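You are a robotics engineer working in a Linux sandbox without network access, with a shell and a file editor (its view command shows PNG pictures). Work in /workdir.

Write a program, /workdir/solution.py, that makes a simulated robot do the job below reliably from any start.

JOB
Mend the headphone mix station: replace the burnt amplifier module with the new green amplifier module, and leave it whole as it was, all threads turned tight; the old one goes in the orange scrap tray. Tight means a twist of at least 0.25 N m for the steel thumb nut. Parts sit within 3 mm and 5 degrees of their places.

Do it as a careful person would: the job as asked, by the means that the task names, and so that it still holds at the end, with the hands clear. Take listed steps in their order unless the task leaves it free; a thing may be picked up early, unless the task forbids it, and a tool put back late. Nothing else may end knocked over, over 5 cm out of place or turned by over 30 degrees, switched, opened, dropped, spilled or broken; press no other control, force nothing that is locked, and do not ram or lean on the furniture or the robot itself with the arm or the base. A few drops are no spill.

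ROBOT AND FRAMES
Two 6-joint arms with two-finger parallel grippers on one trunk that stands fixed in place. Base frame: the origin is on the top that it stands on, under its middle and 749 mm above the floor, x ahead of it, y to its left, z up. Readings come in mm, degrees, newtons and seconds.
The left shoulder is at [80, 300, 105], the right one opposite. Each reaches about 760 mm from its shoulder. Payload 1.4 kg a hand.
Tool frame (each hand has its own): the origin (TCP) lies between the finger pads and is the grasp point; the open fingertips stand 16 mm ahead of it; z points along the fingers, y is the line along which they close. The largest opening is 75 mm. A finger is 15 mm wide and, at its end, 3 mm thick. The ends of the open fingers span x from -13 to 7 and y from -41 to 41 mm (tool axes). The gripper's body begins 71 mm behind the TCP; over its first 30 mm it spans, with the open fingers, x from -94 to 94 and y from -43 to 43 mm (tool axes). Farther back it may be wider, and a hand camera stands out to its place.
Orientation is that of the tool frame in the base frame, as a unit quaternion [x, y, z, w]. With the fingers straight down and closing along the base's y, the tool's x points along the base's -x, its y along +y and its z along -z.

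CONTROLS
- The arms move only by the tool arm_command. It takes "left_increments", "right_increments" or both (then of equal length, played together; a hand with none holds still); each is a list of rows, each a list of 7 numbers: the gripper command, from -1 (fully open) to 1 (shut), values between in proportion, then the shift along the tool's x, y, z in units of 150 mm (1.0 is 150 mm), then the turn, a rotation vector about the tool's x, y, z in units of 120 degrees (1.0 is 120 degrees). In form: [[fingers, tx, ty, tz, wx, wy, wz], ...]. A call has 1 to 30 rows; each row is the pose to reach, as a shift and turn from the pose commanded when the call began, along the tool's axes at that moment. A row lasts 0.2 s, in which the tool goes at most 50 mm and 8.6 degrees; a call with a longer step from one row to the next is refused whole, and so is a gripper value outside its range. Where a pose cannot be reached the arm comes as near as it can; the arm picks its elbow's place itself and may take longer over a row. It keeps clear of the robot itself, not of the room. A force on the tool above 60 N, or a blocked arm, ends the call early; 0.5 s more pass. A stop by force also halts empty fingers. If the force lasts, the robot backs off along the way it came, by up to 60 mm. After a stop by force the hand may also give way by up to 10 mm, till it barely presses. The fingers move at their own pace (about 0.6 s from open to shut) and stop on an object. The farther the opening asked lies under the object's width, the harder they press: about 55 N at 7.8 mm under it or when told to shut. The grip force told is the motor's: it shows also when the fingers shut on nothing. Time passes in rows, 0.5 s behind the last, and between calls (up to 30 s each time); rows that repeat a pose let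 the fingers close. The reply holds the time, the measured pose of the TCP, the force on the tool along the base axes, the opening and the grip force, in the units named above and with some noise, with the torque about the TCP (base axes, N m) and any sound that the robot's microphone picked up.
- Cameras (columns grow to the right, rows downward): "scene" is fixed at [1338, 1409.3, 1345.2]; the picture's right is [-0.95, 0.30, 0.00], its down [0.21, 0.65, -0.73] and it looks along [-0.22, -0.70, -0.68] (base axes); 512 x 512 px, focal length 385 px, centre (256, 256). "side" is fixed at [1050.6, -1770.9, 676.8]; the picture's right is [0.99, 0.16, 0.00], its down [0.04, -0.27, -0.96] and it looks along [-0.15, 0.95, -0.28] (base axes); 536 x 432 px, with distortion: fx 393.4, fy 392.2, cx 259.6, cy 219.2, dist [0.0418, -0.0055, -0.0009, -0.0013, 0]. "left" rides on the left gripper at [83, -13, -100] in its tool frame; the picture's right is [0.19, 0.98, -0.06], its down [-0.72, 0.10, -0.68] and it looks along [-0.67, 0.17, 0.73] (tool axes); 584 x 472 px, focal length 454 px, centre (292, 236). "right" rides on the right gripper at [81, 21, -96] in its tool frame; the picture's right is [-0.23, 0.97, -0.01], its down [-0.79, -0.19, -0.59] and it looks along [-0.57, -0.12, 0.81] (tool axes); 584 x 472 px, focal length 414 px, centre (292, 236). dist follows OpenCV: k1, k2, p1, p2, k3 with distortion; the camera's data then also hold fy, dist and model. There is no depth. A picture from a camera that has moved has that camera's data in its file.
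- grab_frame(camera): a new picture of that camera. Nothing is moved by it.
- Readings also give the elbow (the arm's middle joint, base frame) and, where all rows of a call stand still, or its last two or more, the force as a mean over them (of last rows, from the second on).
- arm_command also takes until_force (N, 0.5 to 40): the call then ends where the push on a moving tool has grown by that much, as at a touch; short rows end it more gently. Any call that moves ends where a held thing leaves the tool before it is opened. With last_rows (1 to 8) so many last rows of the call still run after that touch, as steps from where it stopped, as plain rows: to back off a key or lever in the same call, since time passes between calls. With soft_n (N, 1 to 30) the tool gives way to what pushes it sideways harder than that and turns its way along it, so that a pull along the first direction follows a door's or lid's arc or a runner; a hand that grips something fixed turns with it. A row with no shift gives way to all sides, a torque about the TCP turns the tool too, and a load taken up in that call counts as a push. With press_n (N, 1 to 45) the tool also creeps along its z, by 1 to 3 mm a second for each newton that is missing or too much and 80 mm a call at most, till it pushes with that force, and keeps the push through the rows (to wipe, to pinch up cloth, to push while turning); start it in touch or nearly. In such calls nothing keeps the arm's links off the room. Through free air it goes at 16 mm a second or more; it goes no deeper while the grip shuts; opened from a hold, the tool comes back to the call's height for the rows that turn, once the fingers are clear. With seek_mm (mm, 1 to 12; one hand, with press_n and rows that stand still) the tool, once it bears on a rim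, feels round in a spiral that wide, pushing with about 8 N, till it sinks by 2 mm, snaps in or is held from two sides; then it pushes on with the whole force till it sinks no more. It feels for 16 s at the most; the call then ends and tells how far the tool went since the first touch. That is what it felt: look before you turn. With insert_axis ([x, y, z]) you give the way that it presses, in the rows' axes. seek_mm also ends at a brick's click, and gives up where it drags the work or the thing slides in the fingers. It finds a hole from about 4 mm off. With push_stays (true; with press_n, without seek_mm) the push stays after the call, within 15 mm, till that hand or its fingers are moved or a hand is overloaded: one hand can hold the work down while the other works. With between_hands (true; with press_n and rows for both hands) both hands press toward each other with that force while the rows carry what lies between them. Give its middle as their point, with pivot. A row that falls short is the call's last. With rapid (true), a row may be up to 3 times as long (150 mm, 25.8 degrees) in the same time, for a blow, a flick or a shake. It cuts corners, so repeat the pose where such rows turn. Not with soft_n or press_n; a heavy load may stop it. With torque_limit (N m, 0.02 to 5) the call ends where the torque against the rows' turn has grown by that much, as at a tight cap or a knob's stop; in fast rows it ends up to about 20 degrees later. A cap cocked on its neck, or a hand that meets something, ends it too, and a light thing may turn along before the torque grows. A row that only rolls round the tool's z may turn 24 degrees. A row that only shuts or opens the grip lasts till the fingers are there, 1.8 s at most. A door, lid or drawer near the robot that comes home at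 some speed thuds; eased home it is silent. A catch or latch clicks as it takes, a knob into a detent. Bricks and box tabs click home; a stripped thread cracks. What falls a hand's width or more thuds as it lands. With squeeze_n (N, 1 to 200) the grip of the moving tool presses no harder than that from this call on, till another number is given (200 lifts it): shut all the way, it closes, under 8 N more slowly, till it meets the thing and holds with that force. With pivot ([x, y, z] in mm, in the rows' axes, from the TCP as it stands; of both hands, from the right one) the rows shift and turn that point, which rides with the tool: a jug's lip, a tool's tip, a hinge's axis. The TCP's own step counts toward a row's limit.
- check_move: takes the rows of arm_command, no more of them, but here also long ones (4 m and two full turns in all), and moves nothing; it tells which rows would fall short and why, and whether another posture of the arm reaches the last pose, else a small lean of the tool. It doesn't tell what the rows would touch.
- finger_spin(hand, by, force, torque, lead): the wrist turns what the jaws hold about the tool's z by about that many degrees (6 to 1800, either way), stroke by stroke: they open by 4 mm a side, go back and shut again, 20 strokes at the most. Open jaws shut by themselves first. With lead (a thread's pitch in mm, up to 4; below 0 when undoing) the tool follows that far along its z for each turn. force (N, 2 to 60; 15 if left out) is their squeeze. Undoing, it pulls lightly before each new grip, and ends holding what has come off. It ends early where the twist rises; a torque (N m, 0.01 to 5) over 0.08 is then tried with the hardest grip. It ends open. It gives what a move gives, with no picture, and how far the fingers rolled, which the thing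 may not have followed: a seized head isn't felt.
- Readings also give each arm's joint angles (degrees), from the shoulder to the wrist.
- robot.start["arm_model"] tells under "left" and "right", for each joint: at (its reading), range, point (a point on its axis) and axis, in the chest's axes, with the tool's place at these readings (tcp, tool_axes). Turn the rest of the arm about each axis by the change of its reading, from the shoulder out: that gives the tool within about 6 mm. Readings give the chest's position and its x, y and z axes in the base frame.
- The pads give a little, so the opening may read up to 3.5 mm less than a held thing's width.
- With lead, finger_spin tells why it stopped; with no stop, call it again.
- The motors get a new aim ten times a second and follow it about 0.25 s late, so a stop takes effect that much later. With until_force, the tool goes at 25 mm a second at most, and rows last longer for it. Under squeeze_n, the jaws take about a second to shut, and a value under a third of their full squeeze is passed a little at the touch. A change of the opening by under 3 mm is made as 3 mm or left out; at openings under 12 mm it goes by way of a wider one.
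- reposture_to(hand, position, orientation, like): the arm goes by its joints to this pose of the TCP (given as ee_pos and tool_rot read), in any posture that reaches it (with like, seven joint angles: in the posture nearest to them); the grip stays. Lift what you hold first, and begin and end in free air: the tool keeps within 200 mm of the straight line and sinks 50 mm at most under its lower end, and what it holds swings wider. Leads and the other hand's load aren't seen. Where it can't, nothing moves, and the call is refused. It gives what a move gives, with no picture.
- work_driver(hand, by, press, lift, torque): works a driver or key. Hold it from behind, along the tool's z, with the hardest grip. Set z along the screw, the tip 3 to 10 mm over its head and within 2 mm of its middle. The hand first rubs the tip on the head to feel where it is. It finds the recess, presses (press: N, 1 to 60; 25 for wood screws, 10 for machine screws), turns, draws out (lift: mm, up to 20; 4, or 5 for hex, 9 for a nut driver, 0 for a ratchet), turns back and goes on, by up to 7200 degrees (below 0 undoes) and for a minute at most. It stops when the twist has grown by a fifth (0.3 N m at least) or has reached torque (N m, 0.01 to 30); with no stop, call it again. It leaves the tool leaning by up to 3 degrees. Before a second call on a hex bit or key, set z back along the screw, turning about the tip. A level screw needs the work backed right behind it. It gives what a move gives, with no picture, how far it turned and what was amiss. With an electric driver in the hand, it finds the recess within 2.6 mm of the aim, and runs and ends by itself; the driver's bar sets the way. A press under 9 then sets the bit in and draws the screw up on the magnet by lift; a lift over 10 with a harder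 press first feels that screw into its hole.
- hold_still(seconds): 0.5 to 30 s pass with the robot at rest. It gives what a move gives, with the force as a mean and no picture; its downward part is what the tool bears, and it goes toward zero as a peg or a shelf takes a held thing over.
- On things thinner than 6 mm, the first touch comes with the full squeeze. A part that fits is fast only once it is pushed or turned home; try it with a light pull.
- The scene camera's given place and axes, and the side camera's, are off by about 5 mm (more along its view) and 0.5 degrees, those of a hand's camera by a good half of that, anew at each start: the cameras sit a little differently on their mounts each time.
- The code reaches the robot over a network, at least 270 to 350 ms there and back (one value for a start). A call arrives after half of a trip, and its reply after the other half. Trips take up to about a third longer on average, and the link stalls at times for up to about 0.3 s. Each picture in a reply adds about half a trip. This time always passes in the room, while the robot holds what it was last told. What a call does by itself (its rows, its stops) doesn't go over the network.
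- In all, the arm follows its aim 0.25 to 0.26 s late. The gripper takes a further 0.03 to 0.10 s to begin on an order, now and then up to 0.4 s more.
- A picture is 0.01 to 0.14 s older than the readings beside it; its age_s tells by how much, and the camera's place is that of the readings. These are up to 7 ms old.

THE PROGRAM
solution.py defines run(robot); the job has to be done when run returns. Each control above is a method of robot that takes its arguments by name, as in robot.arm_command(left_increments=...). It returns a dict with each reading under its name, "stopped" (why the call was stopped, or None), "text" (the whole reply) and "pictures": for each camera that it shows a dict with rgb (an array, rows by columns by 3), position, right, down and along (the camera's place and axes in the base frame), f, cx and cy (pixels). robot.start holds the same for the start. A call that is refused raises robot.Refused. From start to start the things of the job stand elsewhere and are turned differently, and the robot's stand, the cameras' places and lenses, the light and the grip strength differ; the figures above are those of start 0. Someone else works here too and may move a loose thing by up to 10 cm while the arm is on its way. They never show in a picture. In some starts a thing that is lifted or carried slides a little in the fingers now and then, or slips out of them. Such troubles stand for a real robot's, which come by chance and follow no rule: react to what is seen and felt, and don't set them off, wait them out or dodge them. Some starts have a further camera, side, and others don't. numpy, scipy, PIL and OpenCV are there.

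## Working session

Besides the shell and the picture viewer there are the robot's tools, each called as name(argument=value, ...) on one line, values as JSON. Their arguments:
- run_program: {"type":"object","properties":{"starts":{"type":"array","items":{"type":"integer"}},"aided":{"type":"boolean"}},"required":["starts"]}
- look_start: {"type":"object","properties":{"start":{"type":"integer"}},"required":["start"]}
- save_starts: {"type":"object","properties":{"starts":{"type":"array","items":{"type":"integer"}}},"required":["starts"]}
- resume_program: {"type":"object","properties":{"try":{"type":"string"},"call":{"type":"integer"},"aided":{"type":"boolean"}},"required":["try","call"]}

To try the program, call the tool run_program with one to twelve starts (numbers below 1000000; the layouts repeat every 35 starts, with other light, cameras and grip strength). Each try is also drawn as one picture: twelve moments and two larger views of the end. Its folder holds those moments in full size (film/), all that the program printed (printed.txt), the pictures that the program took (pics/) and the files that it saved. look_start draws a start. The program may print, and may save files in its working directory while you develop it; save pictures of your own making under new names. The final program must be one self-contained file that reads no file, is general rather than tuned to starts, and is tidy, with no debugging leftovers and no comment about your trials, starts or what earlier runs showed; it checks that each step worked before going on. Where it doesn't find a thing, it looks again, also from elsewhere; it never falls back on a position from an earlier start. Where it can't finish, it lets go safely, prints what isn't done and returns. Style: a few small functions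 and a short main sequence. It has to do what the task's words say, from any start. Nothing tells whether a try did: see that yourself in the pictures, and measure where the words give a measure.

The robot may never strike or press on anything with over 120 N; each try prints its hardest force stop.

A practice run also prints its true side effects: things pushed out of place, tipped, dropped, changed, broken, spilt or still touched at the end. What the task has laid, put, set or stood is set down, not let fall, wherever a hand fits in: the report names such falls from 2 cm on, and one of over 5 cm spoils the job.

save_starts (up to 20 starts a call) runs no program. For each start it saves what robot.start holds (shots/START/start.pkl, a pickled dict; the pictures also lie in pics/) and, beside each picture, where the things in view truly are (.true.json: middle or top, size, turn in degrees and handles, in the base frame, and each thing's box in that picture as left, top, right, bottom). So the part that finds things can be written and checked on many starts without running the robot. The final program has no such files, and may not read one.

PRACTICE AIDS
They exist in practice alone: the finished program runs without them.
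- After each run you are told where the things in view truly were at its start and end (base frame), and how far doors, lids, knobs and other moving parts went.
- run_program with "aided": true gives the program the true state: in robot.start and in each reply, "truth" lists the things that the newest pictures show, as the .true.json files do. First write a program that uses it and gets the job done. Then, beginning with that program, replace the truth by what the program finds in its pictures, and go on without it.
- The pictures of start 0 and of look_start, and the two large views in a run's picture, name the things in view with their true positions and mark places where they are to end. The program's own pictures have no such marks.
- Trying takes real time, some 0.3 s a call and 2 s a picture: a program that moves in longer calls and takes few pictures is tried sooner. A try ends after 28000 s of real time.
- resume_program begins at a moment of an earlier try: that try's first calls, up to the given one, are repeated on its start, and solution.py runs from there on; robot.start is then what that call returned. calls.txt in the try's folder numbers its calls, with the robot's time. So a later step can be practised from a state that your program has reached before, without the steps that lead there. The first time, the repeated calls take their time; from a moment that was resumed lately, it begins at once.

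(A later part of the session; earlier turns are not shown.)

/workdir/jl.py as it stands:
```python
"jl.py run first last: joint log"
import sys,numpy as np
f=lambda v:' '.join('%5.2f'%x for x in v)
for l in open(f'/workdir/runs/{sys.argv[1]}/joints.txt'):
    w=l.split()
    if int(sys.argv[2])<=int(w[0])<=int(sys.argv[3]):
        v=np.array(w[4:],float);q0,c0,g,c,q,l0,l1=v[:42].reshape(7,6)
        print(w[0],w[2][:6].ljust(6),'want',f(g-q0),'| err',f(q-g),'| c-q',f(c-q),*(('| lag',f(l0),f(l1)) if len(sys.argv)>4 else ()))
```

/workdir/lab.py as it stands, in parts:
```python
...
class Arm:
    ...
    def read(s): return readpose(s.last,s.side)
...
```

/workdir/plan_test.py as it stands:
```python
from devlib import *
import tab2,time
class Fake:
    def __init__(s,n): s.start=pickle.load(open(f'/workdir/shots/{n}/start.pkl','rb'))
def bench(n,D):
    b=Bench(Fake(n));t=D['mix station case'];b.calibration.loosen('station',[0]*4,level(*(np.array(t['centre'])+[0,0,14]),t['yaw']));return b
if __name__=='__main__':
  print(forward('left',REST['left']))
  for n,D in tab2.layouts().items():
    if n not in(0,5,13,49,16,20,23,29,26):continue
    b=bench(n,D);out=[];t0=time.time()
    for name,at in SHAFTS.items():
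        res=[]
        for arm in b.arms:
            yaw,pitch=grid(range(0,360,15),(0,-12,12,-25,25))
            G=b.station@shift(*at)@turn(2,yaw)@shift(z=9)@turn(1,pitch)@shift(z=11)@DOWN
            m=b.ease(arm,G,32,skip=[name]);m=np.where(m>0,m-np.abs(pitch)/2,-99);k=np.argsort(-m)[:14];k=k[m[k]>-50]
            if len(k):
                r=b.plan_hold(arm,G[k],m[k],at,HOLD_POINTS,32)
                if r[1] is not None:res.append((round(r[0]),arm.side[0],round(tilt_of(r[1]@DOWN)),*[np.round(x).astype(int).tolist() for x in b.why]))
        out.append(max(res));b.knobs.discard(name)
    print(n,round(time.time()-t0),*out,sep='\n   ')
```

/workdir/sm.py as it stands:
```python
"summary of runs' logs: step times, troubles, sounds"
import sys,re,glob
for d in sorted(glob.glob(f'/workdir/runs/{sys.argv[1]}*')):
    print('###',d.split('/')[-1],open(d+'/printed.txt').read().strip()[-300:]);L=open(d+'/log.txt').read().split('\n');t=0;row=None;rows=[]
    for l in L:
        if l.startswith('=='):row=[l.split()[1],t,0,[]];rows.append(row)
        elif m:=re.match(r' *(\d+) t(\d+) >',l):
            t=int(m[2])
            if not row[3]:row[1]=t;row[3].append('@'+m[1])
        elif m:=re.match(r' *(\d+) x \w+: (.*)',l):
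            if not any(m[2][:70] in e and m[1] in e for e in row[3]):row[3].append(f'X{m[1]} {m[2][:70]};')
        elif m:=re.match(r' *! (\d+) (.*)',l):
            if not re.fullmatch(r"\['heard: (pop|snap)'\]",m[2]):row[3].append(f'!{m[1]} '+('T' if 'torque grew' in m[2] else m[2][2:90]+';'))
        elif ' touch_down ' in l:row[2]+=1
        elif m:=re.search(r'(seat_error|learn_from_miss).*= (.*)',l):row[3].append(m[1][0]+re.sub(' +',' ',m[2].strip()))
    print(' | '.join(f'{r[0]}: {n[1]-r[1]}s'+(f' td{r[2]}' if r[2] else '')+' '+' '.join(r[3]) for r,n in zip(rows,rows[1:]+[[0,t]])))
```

run_program(starts=[3,9,26,2])

```text
start 3: the program ran to its end; ended at 2050 s after 982 calls; force stops 0; side effects: none; picture: runs/045_start3/film.png
truly, at the start (base frame, mm): mix station case middle [295.0, -134.0, 23.0], turned 121.0 degrees; mix station faceplate middle [295.0, -134.0, 45.0], turned 121.0 degrees; green amplifier module middle [396.0, 252.0, 15.0], turned -133.0 degrees; steel thumb nut middle [310.0, -225.0, 44.0], turned 121.0 degrees; steel thumb nut middle [221.0, -78.0, 44.0], turned 121.0 degrees; red level knob middle [366.0, -189.0, 49.0], turned 121.0 degrees; yellow level knob middle [344.0, -153.0, 49.0], turned 121.0 degrees; green level knob middle [322.0, -117.0, 49.0], turned 121.0 degrees; blue level knob middle [300.0, -81.0, 49.0], turned 121.0 degrees; white level knob middle [278.0, -45.0, 49.0], turned 121.0 degrees; orange scrap tray top [256.0, 215.0, 7.0], turned 105.0 degrees; grey spares board middle [305.0, 215.0, 2.0], turned 86.0 degrees; orange scrap tray middle [256.0, 215.0, 14.0], turned 105.0 degrees; blue album cassette middle [277.0, -209.0, -269.0], turned 178.0 degrees; black stylus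 scale middle [326.0, 219.0, -293.0], turned 95.0 degrees; pink polishing cloth middle [101.0, -588.0, 12.0], its own corners [[109.0, -700.0, -5.0], [93.0, -606.0, -6.0], [12.0, -528.0, -6.0], [199.0, -575.0, -6.0]], 32% lying open
truly, at the end (base frame, mm): mix station case middle [283.0, -136.0, 23.0], turned 119.0 degrees; mix station faceplate middle [283.0, -137.0, 45.0], turned 119.0 degrees; green amplifier module middle [262.0, -148.0, 19.0], turned 119.0 degrees; steel thumb nut middle [294.0, -228.0, 44.0], turned 132.0 degrees; steel thumb nut middle [212.0, -77.0, 44.0], turned 99.0 degrees; red level knob middle [351.0, -194.0, 49.0], turned 119.0 degrees; yellow level knob middle [331.0, -157.0, 49.0], turned 119.0 degrees; green level knob middle [311.0, -121.0, 49.0], turned 119.0 degrees; blue level knob middle [291.0, -84.0, 49.0], turned 119.0 degrees; white level knob middle [271.0, -47.0, 49.0], turned 120.0 degrees; burnt amplifier module middle [258.0, 215.0, 19.0], turned 135.0 degrees; orange scrap tray top [260.0, 215.0, 7.0], turned 105.0 degrees; orange scrap tray middle [260.0, 215.0, 14.0], turned 105.0 degrees; grey spares board middle [305.0, 215.0, 2.0], turned 86.0 degrees; yellow kids t-shirt middle [48.0, 534.0, 25.0], its own corners (two of the hem, then the upper outer ends) [[128.0, 538.0, -5.0], [55.0, 530.0, -5.0], [1.0, 634.0, -5.0], [102.0, 457.0, -5.0]], the middle of its top edge [-35.0, 558.0, -2.0], 20% lying open; pink polishing cloth middle [101.0, -588.0, 12.0], its own corners [[109.0, -700.0, -5.0], [93.0, -606.0, -6.0], [12.0, -528.0, -6.0], [199.0, -575.0, -6.0]], 32% lying open

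start 9: the program ran to its end; ended at 1637 s after 654 calls; force stops 0; side effects: none; picture: runs/045_start9/film.png
truly, at the start (base frame, mm): mix station case middle [279.0, -213.0, 22.0], turned -74.0 degrees; mix station faceplate middle [279.0, -213.0, 44.0], turned -74.0 degrees; green amplifier module middle [37.0, -467.0, 13.0], turned 89.0 degrees; steel thumb nut middle [336.0, -286.0, 43.0], turned -74.0 degrees; red level knob middle [225.0, -141.0, 48.0], turned -74.0 degrees; yellow level knob middle [237.0, -181.0, 48.0], turned -74.0 degrees; green level knob middle [248.0, -222.0, 48.0], turned -74.0 degrees; blue level knob middle [260.0, -262.0, 48.0], turned -74.0 degrees; white level knob middle [272.0, -302.0, 48.0], turned -74.0 degrees; orange scrap tray top [172.0, -488.0, 6.0], turned -87.0 degrees; care kit leaflet middle [581.0, 270.0, 227.0], turned -85.0 degrees; pink polishing cloth middle [239.0, 356.0, 11.0], its own corners [[219.0, 466.0, -6.0], [244.0, 374.0, -7.0], [333.0, 306.0, -7.0], [143.0, 333.0, -7.0]], 32% lying open; mix station leaflet middle [621.0, -178.0, 227.0], turned -85.0 degrees; orange scrap tray middle [172.0, -488.0, 13.0], turned -87.0 degrees; grey spares board middle [130.0, -492.0, 1.0], turned -86.0 degrees; box leaflet middle [660.0, -627.0, 227.0], turned -85.0 degrees
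truly, at the end (base frame, mm): mix station case middle [279.0, -213.0, 22.0], turned -74.0 degrees; mix station faceplate middle [195.0, 51.0, 4.0], turned -38.0 degrees; green amplifier module middle [37.0, -467.0, 13.0], turned 89.0 degrees; steel thumb nut middle [139.0, -83.0, 0.0], turned -72.0 degrees; steel thumb nut middle [361.0, -457.0, 0.0], turned -108.0 degrees; red level knob middle [364.0, -70.0, 4.0], turned -101.0 degrees; yellow level knob middle [400.0, -147.0, 4.0], turned -118.0 degrees; green level knob middle [416.0, -233.0, 4.0], turned -76.0 degrees; blue level knob middle [326.0, -387.0, 4.0], turned -96.0 degrees; white level knob middle [380.0, -353.0, 4.0], turned -59.0 degrees; burnt amplifier module middle [170.0, -488.0, 18.0], turned 153.0 degrees; orange scrap tray top [172.0, -488.0, 6.0], turned -87.0 degrees; orange scrap tray middle [172.0, -488.0, 13.0], turned -87.0 degrees; grey spares board middle [130.0, -492.0, 1.0], turned -86.0 degrees; mix station leaflet middle [621.0, -178.0, 227.0], turned -85.0 degrees
FAILED 10 plug in the new module the new module is nowhere to be seen

start 26: the program ran to its end; ended at 1866 s after 993 calls; force stops 0; side effects: none; picture: runs/045_start26/film.png
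truly, at the start (base frame, mm): mix station case middle [343.0, -46.0, 27.0], turned 23.0 degrees; mix station faceplate middle [343.0, -46.0, 50.0], turned 23.0 degrees; green amplifier module middle [394.0, 331.0, 19.0], turned -6.0 degrees; steel thumb nut middle [251.0, -48.0, 49.0], turned 23.0 degrees; steel thumb nut middle [409.0, 19.0, 49.0], turned 23.0 degrees; red level knob middle [278.0, -108.0, 54.0], turned 23.0 degrees; yellow level knob middle [317.0, -92.0, 54.0], turned 23.0 degrees; green level knob middle [356.0, -76.0, 54.0], turned 23.0 degrees; blue level knob middle [394.0, -59.0, 54.0], turned 23.0 degrees; white level knob middle [433.0, -43.0, 54.0], turned 23.0 degrees; orange scrap tray top [279.0, 329.0, 11.0], turned 87.0 degrees; grey spares board middle [319.0, 281.0, 6.0], turned 90.0 degrees; orange scrap tray middle [279.0, 329.0, 18.0], turned 87.0 degrees; pink polishing cloth middle [120.0, -553.0, 17.0], its own corners [[125.0, -665.0, 0.0], [112.0, -570.0, -1.0], [33.0, -490.0, -1.0], [218.0, -543.0, -1.0]], 32% lying open; yellow kids t-shirt middle [100.0, 571.0, 30.0], its own corners (two of the hem, then the upper outer ends) [[180.0, 572.0, 0.0], [107.0, 567.0, 0.0], [56.0, 672.0, -1.0], [152.0, 492.0, -1.0]], the middle of its top edge [18.0, 597.0, 3.0], 20% lying open
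truly, at the end (base frame, mm): mix station case middle [340.0, -35.0, 27.0], turned 21.0 degrees; mix station faceplate middle [340.0, -36.0, 50.0], turned 20.0 degrees; green amplifier module middle [332.0, -13.0, 24.0], turned 21.0 degrees; steel thumb nut middle [248.0, -33.0, 49.0], turned 111.0 degrees; steel thumb nut middle [126.0, -128.0, 6.0], turned 69.0 degrees; red level knob middle [190.0, -136.0, 9.0], turned 60.0 degrees; yellow level knob middle [343.0, -218.0, 9.0], turned 20.0 degrees; green level knob middle [271.0, -206.0, 9.0], turned 30.0 degrees; blue level knob middle [164.0, -9.0, 9.0], turned 131.0 degrees; white level knob middle [402.0, -181.0, 9.0], turned 71.0 degrees; burnt amplifier module middle [278.0, 332.0, 23.0], turned -91.0 degrees; orange scrap tray top [279.0, 329.0, 11.0], turned 87.0 degrees; pink polishing cloth middle [120.0, -553.0, 17.0], its own corners [[125.0, -665.0, 0.0], [112.0, -570.0, -1.0], [33.0, -490.0, -1.0], [218.0, -543.0, -1.0]], 32% lying open; mix station leaflet middle [-179.0, 22.0, 233.0], turned 87.0 degrees
FAILED 13 screw the right thumb nut tight the left arm finds no clear way

start 2: the program ran to its end; ended at 1887 s after 938 calls; force stops 1, the hardest at 64 N; side effects: none; picture: runs/045_start2/film.png
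truly, at the start (base frame, mm): mix station case middle [261.0, -26.0, 28.0], turned 89.0 degrees; mix station faceplate middle [261.0, -26.0, 50.0], turned 89.0 degrees; green amplifier module middle [408.0, 167.0, 11.0], turned 72.0 degrees; steel thumb nut middle [226.0, -112.0, 49.0], turned 89.0 degrees; red level knob middle [292.0, -110.0, 54.0], turned 89.0 degrees; orange scrap tray top [218.0, 222.0, 12.0], turned 174.0 degrees; grey spares board middle [281.0, 229.0, 7.0], turned 90.0 degrees; orange scrap tray middle [218.0, 222.0, 19.0], turned 174.0 degrees; blue album cassette middle [248.0, -293.0, -264.0], turned -180.0 degrees; blue album cassette middle [249.0, -337.0, -264.0], turned -179.0 degrees; blue album cassette middle [249.0, -381.0, -264.0], turned 179.0 degrees; black stylus scale middle [324.0, 215.0, -288.0], turned 94.0 degrees; yellow kids t-shirt middle [51.0, 535.0, 31.0], its own corners (two of the hem, then the upper outer ends) [[130.0, 537.0, 0.0], [58.0, 530.0, 0.0], [5.0, 635.0, 0.0], [103.0, 456.0, 0.0]], the middle of its top edge [-32.0, 560.0, 4.0], 20% lying open; pink polishing cloth middle [84.0, -589.0, 17.0], its own corners [[90.0, -701.0, 0.0], [76.0, -606.0, 0.0], [-3.0, -527.0, 0.0], [182.0, -577.0, 0.0]], 32% lying open
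truly, at the end (base frame, mm): mix station case middle [261.0, -26.0, 28.0], turned 89.0 degrees; mix station faceplate middle [261.0, -26.0, 50.0], turned 89.0 degrees; green amplifier module middle [237.0, -25.0, 24.0], turned 89.0 degrees; steel thumb nut middle [226.0, -112.0, 49.0], turned -168.0 degrees; steel thumb nut middle [228.0, 60.0, 49.0], turned -115.0 degrees; red level knob middle [292.0, -110.0, 54.0], turned 89.0 degrees; green level knob middle [293.0, -26.0, 54.0], turned 90.0 degrees; blue level knob middle [293.0, 16.0, 54.0], turned 91.0 degrees; white level knob middle [294.0, 58.0, 54.0], turned 88.0 degrees; orange scrap tray top [214.0, 243.0, 12.0], turned 177.0 degrees; orange scrap tray middle [214.0, 243.0, 19.0], turned 177.0 degrees; grey spares board middle [283.0, 247.0, 7.0], turned 92.0 degrees; yellow kids t-shirt middle [51.0, 535.0, 31.0], its own corners (two of the hem, then the upper outer ends) [[130.0, 537.0, 0.0], [58.0, 530.0, 0.0], [5.0, 635.0, 0.0], [103.0, 456.0, 0.0]], the middle of its top edge [-32.0, 560.0, 4.0], 20% lying open; pink polishing cloth middle [84.0, -589.0, 17.0], its own corners [[90.0, -701.0, 0.0], [76.0, -606.0, 0.0], [-3.0, -527.0, 0.0], [182.0, -577.0, 0.0]], 32% lying open
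```

```bash
cd /workdir; python sm.py 045
```

```text
### 045_start2 
0: 192s @0 | 1: 62s @59 | 2: 59s @89 | 3: 54s @122 | 4: 58s @150 | 5: 59s @180 | 6: 181s @213 | 7: 195s @296 | 8: 38s @384 | 9: 103s @404 | 10: 73s td2 @459 l-0.17 s[0.54 0.42] | 11: 65s td1 @510 | 12: 212s td1 @556 !638 T s[-1.13 3.57] | 13: 286s td1 @644 !660 stopped in row 3 (left hand): the force on the tool passed its limit at 64 N (the readin; X660 the left arm was stopped: stopped in row 3 (left hand): the force on t; X670 the right thumb nut is not where it was; !773 T s[0.16 0.39] | 14: 68s td1 @779 !782 right hand out of reach, approached as far as the arm can: row 1 (row 1: joint 4 at its ; s[-0.23 -0.29] | 15: 41s td1 @825 s[0.04 0.32] | 16: 46s td1 @852 s[0.62 1.14] | 17: 43s td1 @879 s[0.53 2.68] | 18: 42s td1 @904 s[-0.34 -0.79]
### 045_start26 FAILED 13 screw the right thumb nut tight the left arm finds no clear way
0: 216s @0 | 1: 69s @66 | 2: 57s @99 | 3: 57s @129 | 4: 65s @160 | 5: 64s @193 | 6: 176s @225 | 7: 318s @305 | 8: 39s @468 | 9: 115s @488 | 10: 67s td2 @548 l-0.72 s[0.85 0.57] | 11: 53s td1 @595 | 12: 215s td1 @631 !722 T s[ 0.68 -8.26] | 13: 309s @728 X732 the right thumb nut is not where it was; X744 the right thumb nut is not where it was; !755 left hand out of reach, approached as far as the arm can: row 28 (row 28: the arm would ; !756 left hand out of reach, approached as far as the arm can: row 1 (row 1: the arm would me; !757 left hand out of reach, approached as far as the arm can: row 1 (row 1: the arm would me; !758 left hand out of reach, approached as far as the arm can: row 1 (row 1: the arm would me; X758 the left arm finds no clear way; !759 left hand out of reach, approached as far as the arm can: row 1 (row 1: the arm would me; !762 left hand out of reach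, approached as far as the arm can: row 1 (row 1: the arm would me; !763 left hand out of reach, approached as far as the arm can: row 1 (row 1: the arm would me; !764 left hand out of reach, approached as far as the arm can: row 1 (row 1: the arm would me; !765 left hand out of reach, approached as far as the arm can: row 1 (row 1: the arm would me; !767 left hand out of reach, approached as far as the arm can: row 1 (row 1: the arm would me; !768 left hand out of reach, approached as far as the arm can: row 1 (row 1: the arm would me; !769 left hand out of reach, approached as far as the arm can: row 1 (row 1: the arm would me; !770 left hand out of reach, approached as far as the arm can: row 1 (row 1: the arm would me; !772 left hand out of reach, approached as far as the arm can: row 1 (row 1: the arm would me; !773 left hand out of reach, approached as far as the arm can: row 1 (row 1: the arm would me; !774 left hand out of reach, approached as far as the arm can: row 1 (row 1: the arm would me; !775 left hand out of reach, approached as far as the arm can: row 1 (row 1: the arm would me; !777 left hand out of reach, approached as far as the arm can: row 1 (row 1: the arm would me; !778 left hand out of reach, approached as far as the arm can: row 1 (row 1: the arm would me; !779 left hand out of reach, approached as far as the arm can: row 1 (row 1: the arm would me; !780 left hand out of reach, approached as far as the arm can: row 1 (row 1: the arm would me; !782 left hand out of reach, approached as far as the arm can: row 1 (row 1: the arm would me; !783 left hand out of reach, approached as far as the arm can: row 1 (row 1: the arm would me; !784 left hand out of reach, approached as far as the arm can: row 1 (row 1: the arm would me; !785 left hand out of reach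, approached as far as the arm can: row 1 (row 1: the arm would me; !787 left hand out of reach, approached as far as the arm can: row 1 (row 1: the arm would me; !788 left hand out of reach, approached as far as the arm can: row 1 (row 1: the arm would me; !789 left hand out of reach, approached as far as the arm can: row 1 (row 1: the arm would me; !790 left hand out of reach, approached as far as the arm can: row 1 (row 1: the arm would me; !792 left hand out of reach, approached as far as the arm can: row 1 (row 1: the arm would me; !793 left hand out of reach, approached as far as the arm can: row 1 (row 1: the arm would me; !794 left hand out of reach, approached as far as the arm can: row 1 (row 1: the arm would me; !795 left hand out of reach, approached as far as the arm can: row 1 (row 1: the arm would me; !797 left hand out of reach, approached as far as the arm can: row 1 (row 1: the arm would me; !798 left hand out of reach, approached as far as the arm can: row 1 (row 1: the arm would me; !799 left hand out of reach, approached as far as the arm can: row 1 (row 1: the arm would me; !800 left hand out of reach, approached as far as the arm can: row 1 (row 1: the arm would me; X801 the station is nowhere to be seen; !803 left hand out of reach, approached as far as the arm can: row 1 (row 1: the arm would me; !804 left hand out of reach, approached as far as the arm can: row 1 (row 1: the arm would me; !805 left hand out of reach, approached as far as the arm can: row 1 (row 1: the arm would me; !806 left hand out of reach, approached as far as the arm can: row 1 (row 1: the arm would me; X806 the left arm finds no clear way; !807 left hand out of reach, approached as far as the arm can: row 1 (row 1: the arm would me; !810 left hand out of reach, approached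 as far as the arm can: row 1 (row 1: the arm would me; !811 left hand out of reach, approached as far as the arm can: row 1 (row 1: the arm would me; !812 left hand out of reach, approached as far as the arm can: row 1 (row 1: the arm would me; !813 left hand out of reach, approached as far as the arm can: row 1 (row 1: the arm would me; !815 left hand out of reach, approached as far as the arm can: row 1 (row 1: the arm would me; !816 left hand out of reach, approached as far as the arm can: row 1 (row 1: the arm would me; !817 left hand out of reach, approached as far as the arm can: row 1 (row 1: the arm would me; !818 left hand out of reach, approached as far as the arm can: row 1 (row 1: the arm would me; !820 left hand out of reach, approached as far as the arm can: row 1 (row 1: the arm would me; !821 left hand out of reach, approached as far as the arm can: row 1 (row 1: the arm would me; !822 left hand out of reach, approached as far as the arm can: row 1 (row 1: the arm would me; !823 left hand out of reach, approached as far as the arm can: row 1 (row 1: the arm would me; !825 left hand out of reach, approached as far as the arm can: row 1 (row 1: the arm would me; !826 left hand out of reach, approached as far as the arm can: row 1 (row 1: the arm would me; !827 left hand out of reach, approached as far as the arm can: row 1 (row 1: the arm would me; !828 left hand out of reach, approached as far as the arm can: row 1 (row 1: the arm would me; !830 left hand out of reach, approached as far as the arm can: row 1 (row 1: the arm would me; !831 left hand out of reach, approached as far as the arm can: row 1 (row 1: the arm would me; !832 left hand out of reach, approached as far as the arm can: row 1 (row 1: the arm would me; !833 left hand out of reach, approached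 as far as the arm can: row 1 (row 1: the arm would me; !835 left hand out of reach, approached as far as the arm can: row 1 (row 1: the arm would me; !836 left hand out of reach, approached as far as the arm can: row 1 (row 1: the arm would me; !837 left hand out of reach, approached as far as the arm can: row 1 (row 1: the arm would me; !838 left hand out of reach, approached as far as the arm can: row 1 (row 1: the arm would me; !840 left hand out of reach, approached as far as the arm can: row 1 (row 1: the arm would me; !841 left hand out of reach, approached as far as the arm can: row 1 (row 1: the arm would me; !842 left hand out of reach, approached as far as the arm can: row 1 (row 1: the arm would me; !843 left hand out of reach, approached as far as the arm can: row 1 (row 1: the arm would me; !845 left hand out of reach, approached as far as the arm can: row 1 (row 1: the arm would me; !846 left hand out of reach, approached as far as the arm can: row 1 (row 1: the arm would me; !847 left hand out of reach, approached as far as the arm can: row 1 (row 1: the arm would me; !848 left hand out of reach, approached as far as the arm can: row 1 (row 1: the arm would me; X849 the station is nowhere to be seen; !851 left hand out of reach, approached as far as the arm can: row 1 (row 1: the arm would me; !852 left hand out of reach, approached as far as the arm can: row 1 (row 1: the arm would me; !853 left hand out of reach, approached as far as the arm can: row 1 (row 1: the arm would me; !854 left hand out of reach, approached as far as the arm can: row 1 (row 1: the arm would me; X854 the left arm finds no clear way; !855 left hand out of reach, approached as far as the arm can: row 1 (row 1: the arm would me; !858 left hand out of reach, approached as far as the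 arm can: row 1 (row 1: the arm would me; !859 left hand out of reach, approached as far as the arm can: row 1 (row 1: the arm would me; !860 left hand out of reach, approached as far as the arm can: row 1 (row 1: the arm would me; !861 left hand out of reach, approached as far as the arm can: row 1 (row 1: the arm would me; !863 left hand out of reach, approached as far as the arm can: row 1 (row 1: the arm would me; !864 left hand out of reach, approached as far as the arm can: row 1 (row 1: the arm would me; !865 left hand out of reach, approached as far as the arm can: row 1 (row 1: the arm would me; !866 left hand out of reach, approached as far as the arm can: row 1 (row 1: the arm would me; !868 left hand out of reach, approached as far as the arm can: row 1 (row 1: the arm would me; !869 left hand out of reach, approached as far as the arm can: row 1 (row 1: the arm would me; !870 left hand out of reach, approached as far as the arm can: row 1 (row 1: the arm would me; !871 left hand out of reach, approached as far as the arm can: row 1 (row 1: the arm would me; !873 left hand out of reach, approached as far as the arm can: row 1 (row 1: the arm would me; !874 left hand out of reach, approached as far as the arm can: row 1 (row 1: the arm would me; !875 left hand out of reach, approached as far as the arm can: row 1 (row 1: the arm would me; !876 left hand out of reach, approached as far as the arm can: row 1 (row 1: the arm would me; !878 left hand out of reach, approached as far as the arm can: row 1 (row 1: the arm would me; !879 left hand out of reach, approached as far as the arm can: row 1 (row 1: the arm would me; !880 left hand out of reach, approached as far as the arm can: row 1 (row 1: the arm would me; !881 left hand out of reach, approached as far as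 the arm can: row 1 (row 1: the arm would me; !883 left hand out of reach, approached as far as the arm can: row 1 (row 1: the arm would me; !884 left hand out of reach, approached as far as the arm can: row 1 (row 1: the arm would me; !885 left hand out of reach, approached as far as the arm can: row 1 (row 1: the arm would me; !886 left hand out of reach, approached as far as the arm can: row 1 (row 1: the arm would me; !888 left hand out of reach, approached as far as the arm can: row 1 (row 1: the arm would me; !889 left hand out of reach, approached as far as the arm can: row 1 (row 1: the arm would me; !890 left hand out of reach, approached as far as the arm can: row 1 (row 1: the arm would me; !891 left hand out of reach, approached as far as the arm can: row 1 (row 1: the arm would me; !893 left hand out of reach, approached as far as the arm can: row 1 (row 1: the arm would me; !894 left hand out of reach, approached as far as the arm can: row 1 (row 1: the arm would me; !895 left hand out of reach, approached as far as the arm can: row 1 (row 1: the arm would me; !896 left hand out of reach, approached as far as the arm can: row 1 (row 1: the arm would me; X897 the station is nowhere to be seen; !899 left hand out of reach, approached as far as the arm can: row 1 (row 1: the arm would me; !900 left hand out of reach, approached as far as the arm can: row 1 (row 1: the arm would me; !901 left hand out of reach, approached as far as the arm can: row 1 (row 1: the arm would me; !902 left hand out of reach, approached as far as the arm can: row 1 (row 1: the arm would me; X902 the left arm finds no clear way; !903 left hand out of reach, approached as far as the arm can: row 1 (row 1: the arm would me; !906 left hand out of reach, approached as far as the arm can: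 row 1 (row 1: the arm would me; !907 left hand out of reach, approached as far as the arm can: row 1 (row 1: the arm would me; !908 left hand out of reach, approached as far as the arm can: row 1 (row 1: the arm would me; !909 left hand out of reach, approached as far as the arm can: row 1 (row 1: the arm would me; !911 left hand out of reach, approached as far as the arm can: row 1 (row 1: the arm would me; !912 left hand out of reach, approached as far as the arm can: row 1 (row 1: the arm would me; !913 left hand out of reach, approached as far as the arm can: row 1 (row 1: the arm would me; !914 left hand out of reach, approached as far as the arm can: row 1 (row 1: the arm would me; !916 left hand out of reach, approached as far as the arm can: row 1 (row 1: the arm would me; !917 left hand out of reach, approached as far as the arm can: row 1 (row 1: the arm would me; !918 left hand out of reach, approached as far as the arm can: row 1 (row 1: the arm would me; !919 left hand out of reach, approached as far as the arm can: row 1 (row 1: the arm would me; !921 left hand out of reach, approached as far as the arm can: row 1 (row 1: the arm would me; !922 left hand out of reach, approached as far as the arm can: row 1 (row 1: the arm would me; !923 left hand out of reach, approached as far as the arm can: row 1 (row 1: the arm would me; !924 left hand out of reach, approached as far as the arm can: row 1 (row 1: the arm would me; !926 left hand out of reach, approached as far as the arm can: row 1 (row 1: the arm would me; !927 left hand out of reach, approached as far as the arm can: row 1 (row 1: the arm would me; !928 left hand out of reach, approached as far as the arm can: row 1 (row 1: the arm would me; !929 left hand out of reach, approached as far as the arm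 can: row 1 (row 1: the arm would me; !931 left hand out of reach, approached as far as the arm can: row 1 (row 1: the arm would me; !932 left hand out of reach, approached as far as the arm can: row 1 (row 1: the arm would me; !933 left hand out of reach, approached as far as the arm can: row 1 (row 1: the arm would me; !934 left hand out of reach, approached as far as the arm can: row 1 (row 1: the arm would me; !936 left hand out of reach, approached as far as the arm can: row 1 (row 1: the arm would me; !937 left hand out of reach, approached as far as the arm can: row 1 (row 1: the arm would me; !938 left hand out of reach, approached as far as the arm can: row 1 (row 1: the arm would me; !939 left hand out of reach, approached as far as the arm can: row 1 (row 1: the arm would me; !941 left hand out of reach, approached as far as the arm can: row 1 (row 1: the arm would me; !942 left hand out of reach, approached as far as the arm can: row 1 (row 1: the arm would me; !943 left hand out of reach, approached as far as the arm can: row 1 (row 1: the arm would me; !944 left hand out of reach, approached as far as the arm can: row 1 (row 1: the arm would me; X945 the station is nowhere to be seen; !947 left hand out of reach, approached as far as the arm can: row 1 (row 1: the arm would me; !948 left hand out of reach, approached as far as the arm can: row 1 (row 1: the arm would me; !949 left hand out of reach, approached as far as the arm can: row 1 (row 1: the arm would me; !950 left hand out of reach, approached as far as the arm can: row 1 (row 1: the arm would me; X950 the left arm finds no clear way; !951 left hand out of reach, approached as far as the arm can: row 1 (row 1: the arm would me; !954 left hand out of reach, approached as far as the arm can: row 1 (row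 1: the arm would me; !955 left hand out of reach, approached as far as the arm can: row 1 (row 1: the arm would me; !956 left hand out of reach, approached as far as the arm can: row 1 (row 1: the arm would me; !957 left hand out of reach, approached as far as the arm can: row 1 (row 1: the arm would me; !959 left hand out of reach, approached as far as the arm can: row 1 (row 1: the arm would me; !960 left hand out of reach, approached as far as the arm can: row 1 (row 1: the arm would me; !961 left hand out of reach, approached as far as the arm can: row 1 (row 1: the arm would me; !962 left hand out of reach, approached as far as the arm can: row 1 (row 1: the arm would me; !964 left hand out of reach, approached as far as the arm can: row 1 (row 1: the arm would me; !965 left hand out of reach, approached as far as the arm can: row 1 (row 1: the arm would me; !966 left hand out of reach, approached as far as the arm can: row 1 (row 1: the arm would me; !967 left hand out of reach, approached as far as the arm can: row 1 (row 1: the arm would me; !969 left hand out of reach, approached as far as the arm can: row 1 (row 1: the arm would me; !970 left hand out of reach, approached as far as the arm can: row 1 (row 1: the arm would me; !971 left hand out of reach, approached as far as the arm can: row 1 (row 1: the arm would me; !972 left hand out of reach, approached as far as the arm can: row 1 (row 1: the arm would me; !974 left hand out of reach, approached as far as the arm can: row 1 (row 1: the arm would me; !975 left hand out of reach, approached as far as the arm can: row 1 (row 1: the arm would me; !976 left hand out of reach, approached as far as the arm can: row 1 (row 1: the arm would me; !977 left hand out of reach, approached as far as the arm can: row 1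 (row 1: the arm would me; !979 left hand out of reach, approached as far as the arm can: row 1 (row 1: the arm would me; !980 left hand out of reach, approached as far as the arm can: row 1 (row 1: the arm would me; !981 left hand out of reach, approached as far as the arm can: row 1 (row 1: the arm would me; !982 left hand out of reach, approached as far as the arm can: row 1 (row 1: the arm would me; !984 left hand out of reach, approached as far as the arm can: row 1 (row 1: the arm would me; !985 left hand out of reach, approached as far as the arm can: row 1 (row 1: the arm would me; !986 left hand out of reach, approached as far as the arm can: row 1 (row 1: the arm would me; !987 left hand out of reach, approached as far as the arm can: row 1 (row 1: the arm would me; !989 left hand out of reach, approached as far as the arm can: row 1 (row 1: the arm would me; !990 left hand out of reach, approached as far as the arm can: row 1 (row 1: the arm would me; !991 left hand out of reach, approached as far as the arm can: row 1 (row 1: the arm would me; !992 left hand out of reach, approached as far as the arm can: row 1 (row 1: the arm would me; X993 the station is nowhere to be seen;
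### 045_start3 
0: 197s @0 | 1: 70s @61 | 2: 60s @96 | 3: 57s @127 | 4: 60s @158 | 5: 64s @190 | 6: 191s @221 | 7: 192s @309 | 8: 31s @391 | 9: 106s @410 | 10: 74s td2 @465 l-0.72 s[0.16 0.57] | 11: 47s td1 @506 | 12: 198s td1 @540 !618 T s[-0. -0.96] | 13: 318s td1 @624 !714 left hand out of reach, approached as far as the arm can: row 17 (row 17: the arm would ; !715 left hand out of reach, approached as far as the arm can: row 1 (row 1: the arm would me; !716 left hand out of reach, approached as far as the arm can: row 1 (row 1: the arm would me; !717 left hand out of reach, approached as far as the arm can: row 1 (row 1: the arm would me; X717 the left arm finds no clear way; !723 left hand out of reach, approached as far as the arm can: row 1 (row 1: the arm would me; !724 left hand out of reach, approached as far as the arm can: row 1 (row 1: the arm would me; !725 left hand out of reach, approached as far as the arm can: row 1 (row 1: the arm would me; !726 left hand out of reach, approached as far as the arm can: row 1 (row 1: the arm would me; !727 left hand out of reach, approached as far as the arm can: row 1 (row 1: the arm would me; !730 left hand out of reach, approached as far as the arm can: row 1 (row 1: the arm would me; !731 left hand out of reach, approached as far as the arm can: row 1 (row 1: the arm would me; !732 left hand out of reach, approached as far as the arm can: row 1 (row 1: the arm would me; !733 left hand out of reach, approached as far as the arm can: row 1 (row 1: the arm would me; X733 the left arm finds no clear way; !734 left hand out of reach, approached as far as the arm can: row 1 (row 1: the arm would me; !735 right hand out of reach, approached as far as the arm can: row 1 (row 1: the arm would m; !736 the right forearm leant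 on something, up to 6 N']; !761 T !763 left hand out of reach, approached as far as the arm can: row 4 (row 4: joint 4 at its e; s[ 0.77 -1.14] | 14: 87s td1 @768 X772 the red knob is not where it was; s[ 1.2 -0.31] | 15: 48s td1 @814 s[0.74 0.23] | 16: 37s td1 @850 s[ 0.85 -1.3 ] | 17: 40s td1 @876 s[-0.17 -2.69] | 18: 163s td1 @900 !906 right hand out of reach, approached as far as the arm can: row 3 (row 3: the arm would m; X906 the right arm cannot reach; !924 right hand out of reach, approached as far as the arm can: row 3 (row 3: the arm would m; X924 the right arm cannot reach; !940 right hand out of reach, approached as far as the arm can: row 2 (row 2: the arm would m; X940 the right arm cannot reach; s[-0.07 -2.01]
### 045_start9 FAILED 10 plug in the new module the new module is nowhere to be seen
0: 213s @0 | 1: 59s @70 | 2: 57s @98 | 3: 52s @126 | 4: 62s @154 | 5: 58s @186 | 6: 200s @217 | 7: 188s @301 | 8: 34s @385 | 9: 73s @404 | 10: 630s @442 X460 no hand can take the new module; X493 no hand can take the new module; X534 no hand can take the new module; X543 no hand can take the new module; X550 no hand can take the new module; X574 the new module is not where it was; X648 the new module is nowhere to be seen;
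```

```bash
cd /workdir && python - <<'EOF'
s=open('sm.py').read()
s=s.replace("else m[2][2:90]+';'))","else re.sub(r'hand out of reach.*?\\(','',m[2])[2:75]+';'))").replace("' '.join(r[3])","' '.join(r[3][:9]+['...']*(len(r[3])>9))")
open('sm.py','w').write(s)
EOF
cat > seg.py <<'EOF'
"log lines of a run between two calls"
import sys,re
run,a,b=sys.argv[1],int(sys.argv[2]),int(sys.argv[3]);w=int(sys.argv[4]) if sys.argv[4:] else 150;n=0
for l in open(f'/workdir/runs/{run}/log.txt'):
    if m:=re.match(r' *!? *(\d+) ',l):n=int(m[1])
    if a<=n<=b and not(sys.argv[5:] and re.search(sys.argv[5],l)):print(re.sub(r'(?<=\S) +',' ',l.rstrip()).replace('hand out of reach, approached as far as the arm can','OOR')[:w])
EOF
python seg.py 045_start26 728 758 230; python jl.py 045_start26 754 759
```

```text
   728 sight right 0.93/357 [-0.3 -2.31 0.49 0.63 -0.25 -0.85] moved [-0.95 -0.69 -0.13]
  728 seat_error right left thumb nut = [ 0.68 -8.26]
== 13 screw the right thumb nut tight
728 t1511 > screw_on right thumb nut
 728 t1511 > start_thread right thumb nut
  728 t1511 > fetch right thumb nut
   728 t1511 > pick_up right thumb nut
    728 plan_pick right thumb nut = left (0.0 0.0 20.5 y0.0 t180.0)
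    728 t1511 > take left right thumb nut (0.0 0.0 20.5 y0.0 t180.0)
     732 locate right thumb nut = True (212.3 -104.5 23.1 y110.8 t50.2)
     732 x take: the right thumb nut is not where it was
    732 x pick_up: the right thumb nut is not where it was
   732 x fetch: the right thumb nut is not where it was
  732 x start_thread: the right thumb nut is not where it was
 732 x screw_on: the right thumb nut is not where it was
732 t1524 > recover
 736 t1530 > find_station
  739 sight right 0.96/387 [-2.68 -0.01 -2.73 -0.7 -0.26 -0.43] moved [-0.93 1.25 -0.54]
739 t1540 > screw_on right thumb nut
 739 t1540 > start_thread right thumb nut
  739 t1540 > fetch right thumb nut
   739 t1540 > pick_up right thumb nut
     739 plan_spot left right thumb nut (0.0 4.6 22.0 y90.0 t155.0) = (112.9 -136.1 1.5 y-83.5 t0.0) 265.63
    739 plan_pick right thumb nut = left (0.0 4.6 22.0 y90.0 t155.0)
    739 t1540 > take left right thumb nut (0.0 4.6 22.0 y90.0 t155.0)
     744 locate right thumb nut = True (120.7 -126.9 3.5 y134.9 t0.4)
     744 x take: the right thumb nut is not where it was
    744 x pick_up: the right thumb nut is not where it was
   744 x fetch: the right thumb nut is not where it was
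  744 x start_thread: the right thumb nut is not where it was
 744 x screw_on: the right thumb nut is not where it was
744 t1557 > recover
 748 t1563 > find_station
  752 sight right 0.93/384 [-0.76 1.1 -0.82 0.04 0.23 -0.1 ] moved [ 0.02 0.09 -0.01]
752 t1576 > screw_on right thumb nut
 752 t1576 > start_thread right thumb nut
  752 t1576 > fetch right thumb nut
   752 t1576 > pick_up right thumb nut
    752 plan_pick right thumb nut = left (0.0 0.0 20.5 y0.0 t180.0)
    752 t1576 > take left right thumb nut (0.0 0.0 20.5 y0.0 t180.0)
   ! 755 ['left OOR: row 28 (row 28: the arm would meet the other arm; short by 7.0 mm and 1.0 degrees)']
   ! 756 ['left OOR: row 1 (row 1: the arm would meet the other arm; short by 20.0 mm and 6.0 degrees)']
   ! 757 ['left OOR: row 1 (row 1: the arm would meet the other arm; short by 20.0 mm and 6.0 degrees)']
   ! 758 ['left OOR: row 1 (row 1: the arm would meet the other arm; short by 21.0 mm and 5.0 degrees)']
     758 x take: the left arm finds no clear way
    758 x pick_up: the left arm finds no clear way
   758 x fetch: the left arm finds no clear way
  758 x start_thread: the left arm finds no clear way
 758 x screw_on: the left arm finds no clear way
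758 t1592 > recover
754 travel want -38.48 -42.83 27.77 -9.01 25.08 -40.90 | err -0.69 -0.27 -0.08  0.19 -0.61 -0.80 | c-q  0.39 -0.36  0.40 -0.78  0.63  0.34
755 travel want -115.62 70.00 -63.41  8.87 -24.43 27.96 | err -6.23 -10.05 -4.25  4.65 -28.33 -7.38 | c-q  0.00  0.00  0.00  0.00  0.00  0.00
756 travel want  6.23 10.05  4.25 -4.65 28.33  7.38 | err -6.22 -9.97 -4.26  4.65 -28.34 -7.37 | c-q  0.00  0.00  0.00  0.00  0.00  0.00
757 travel want  6.22  9.97  4.26 -4.65 28.34  7.37 | err -6.22 -9.97 -4.26  4.65 -28.34 -7.37 | c-q  0.00  0.00  0.00  0.00  0.00  0.00
758 travel want  6.22  9.97  4.26 -4.65 28.34  7.37 | err -6.22 -9.97 -4.26  4.65 -28.34 -7.37 | c-q  0.00  0.00  0.00  0.00  0.00  0.00
759 recove want  0.00  0.00  0.00  0.00  0.00  0.00 | err  0.00  0.00  0.00  0.00  0.00  0.00 | c-q  0.00  0.00  0.00  0.00  0.00  0.00
```

```bash
cd /workdir && python seg.py 045_start3 703 740 210 'sight|! 7(1[567]|2[4-7]|3[123])'; python seg.py 045_start3 763 763 250;python seg.py 045_start3 900 908 250; cat guard.py | head -20; cat jl.py
```

```text
   712 check_hand right = M0.97/37 (224.8 -87.0 38.1 y116.2 t0.3) [ 0.69 0.83 19.79 -0.14 0.06 58.77] w24.8
   ! 714 ['left OOR: row 17 (row 17: the arm would meet the other arm; short by 29.0 mm and 4.0 degrees)']
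  717 x tighten: the left arm finds no clear way
 717 x screw_on: the left arm finds no clear way
717 t1558 > recover
 718 t1559 > let_go right
   ! 723 ['left OOR: row 1 (row 1: the arm would meet the other arm; short by 29.0 mm and 2.0 degrees)']
 723 t1565 > find_station
728 t1570 > screw_on right thumb nut
 728 t1570 > tighten right thumb nut
  728 plan_hold right thumb nut = right (0.0 0.0 20.5 y0.0 t180.0) (40.7 -57.2 11.0 y101.0 t115.2) 58.34 cpu9
  728 t1570 > take right right thumb nut (0.0 0.0 20.5 y0.0 t180.0)
   ! 730 ['left OOR: row 1 (row 1: the arm would meet the other arm; short by 35.0 mm and 2.0 degrees)']
   733 x take: the left arm finds no clear way
  733 x tighten: the left arm finds no clear way
 733 x screw_on: the left arm finds no clear way
733 t1585 > recover
   ! 734 ['left OOR: row 1 (row 1: the arm would meet the other arm; short by 32.0 mm and 2.0 degrees)']
   ! 735 ['right OOR: row 1 (row 1: the arm would meet the other arm; short by 4.0 mm and 1.0 degrees)']
 735 t1587 > find_station
   ! 736 ['the right forearm leant on something, up to 6 N']
739 t1601 > screw_on right thumb nut
 739 t1601 > tighten right thumb nut
  739 plan_hold right thumb nut = right (0.0 0.0 20.5 y0.0 t180.0) (65.8 -55.0 10.1 y93.4 t115.9) 59.47 cpu9
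  739 t1601 > take right right thumb nut (0.0 0.0 20.5 y0.0 t180.0)
   ! 763 ['left OOR: row 4 (row 4: joint 4 at its end (1 is at the shoulder); short by 5.0 mm and 1.0 degrees)']
  900 sight right 0.85/274 [0.07 0.92 0.59 0.22 0.05 0.05] moved [ 0.04 -0.06 0.01]
 900 seat_error right blue knob = [-0.17 -2.69]
== 18 put the white knob back
900 t1877 > push_home white knob
 900 t1877 > fetch white knob
  900 t1877 > pick_up white knob
   900 plan_pick white knob = right (0.0 0.0 21.5 y0.0 t180.0)
   900 t1877 > take right white knob (0.0 0.0 21.5 y0.0 t180.0)
    904 locate white knob = True (137.1 149.7 -6.9 y135.5 t2.7)
   ! 906 ["right OOR: row 3 (row 3: the arm would meet the robot's body; short by 5.0 mm and 0.0 degrees)"]
    906 x take: the right arm cannot reach
   906 x pick_up: the right arm cannot reach
  906 x fetch: the right arm cannot reach
 906 x push_home: the right arm cannot reach
906 t1893 > recover
from devlib import *
import re,collections
from plan_test import Fake
data=pickle.load(open('runs/018_start0/guard.pkl','rb'))
b=Bench(Fake(0));AR={a.side:a for a in b.arms}
S=[];cnt=collections.Counter()
for A,qa,B,qs,body,t in data:
    m=re.search(B+r' hand would fall short: row (\d+).*?\(row \d+: ([^;]*);',t)
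    if A+' hand would' in t: cnt['A']+=1;continue
    if not m: cnt['free',body]+=1;S.append((A,qa,B,qs,28,'free'));continue
    k=int(m[1])-3;cnt[m[2],k>0,body]+=1
    if k>0:S.append((A,qa,B,qs,k,m[2]))
if __name__=='__main__':
  print(cnt)
  names=['f']*(2*len(FINGER))+['slide']*9+['motor']*3+['brk']*3+['cam']+['fore']*5+['wrist']*3
  st=collections.defaultdict(list)
  for A,qa,B,qs,k,why in S:
    if 'other' in why:
        c,r=spheres(AR[B],(qs[k]+qs[k-1])/2,0);o,ro=spheres(AR[A],qa,0)
        D=norm(c[:,None]-o)-r[:,None]-ro;i,j=np.unravel_index(D.argmin(),D.shape)
"jl.py run first last: joint log"
import sys,numpy as np
f=lambda v:' '.join('%5.2f'%x for x in v)
for l in open(f'/workdir/runs/{sys.argv[1]}/joints.txt'):
    w=l.split()
    if int(sys.argv[2])<=int(w[0])<=int(sys.argv[3]):
        v=np.array(w[4:],float);q0,c0,g,c,q,l0,l1=v[:42].reshape(7,6)
        print(w[0],w[2][:6].ljust(6),'want',f(g-q0),'| err',f(q-g),'| c-q',f(c-q),*(('| lag',f(l0),f(l1)) if len(sys.argv)>4 else ()))
```

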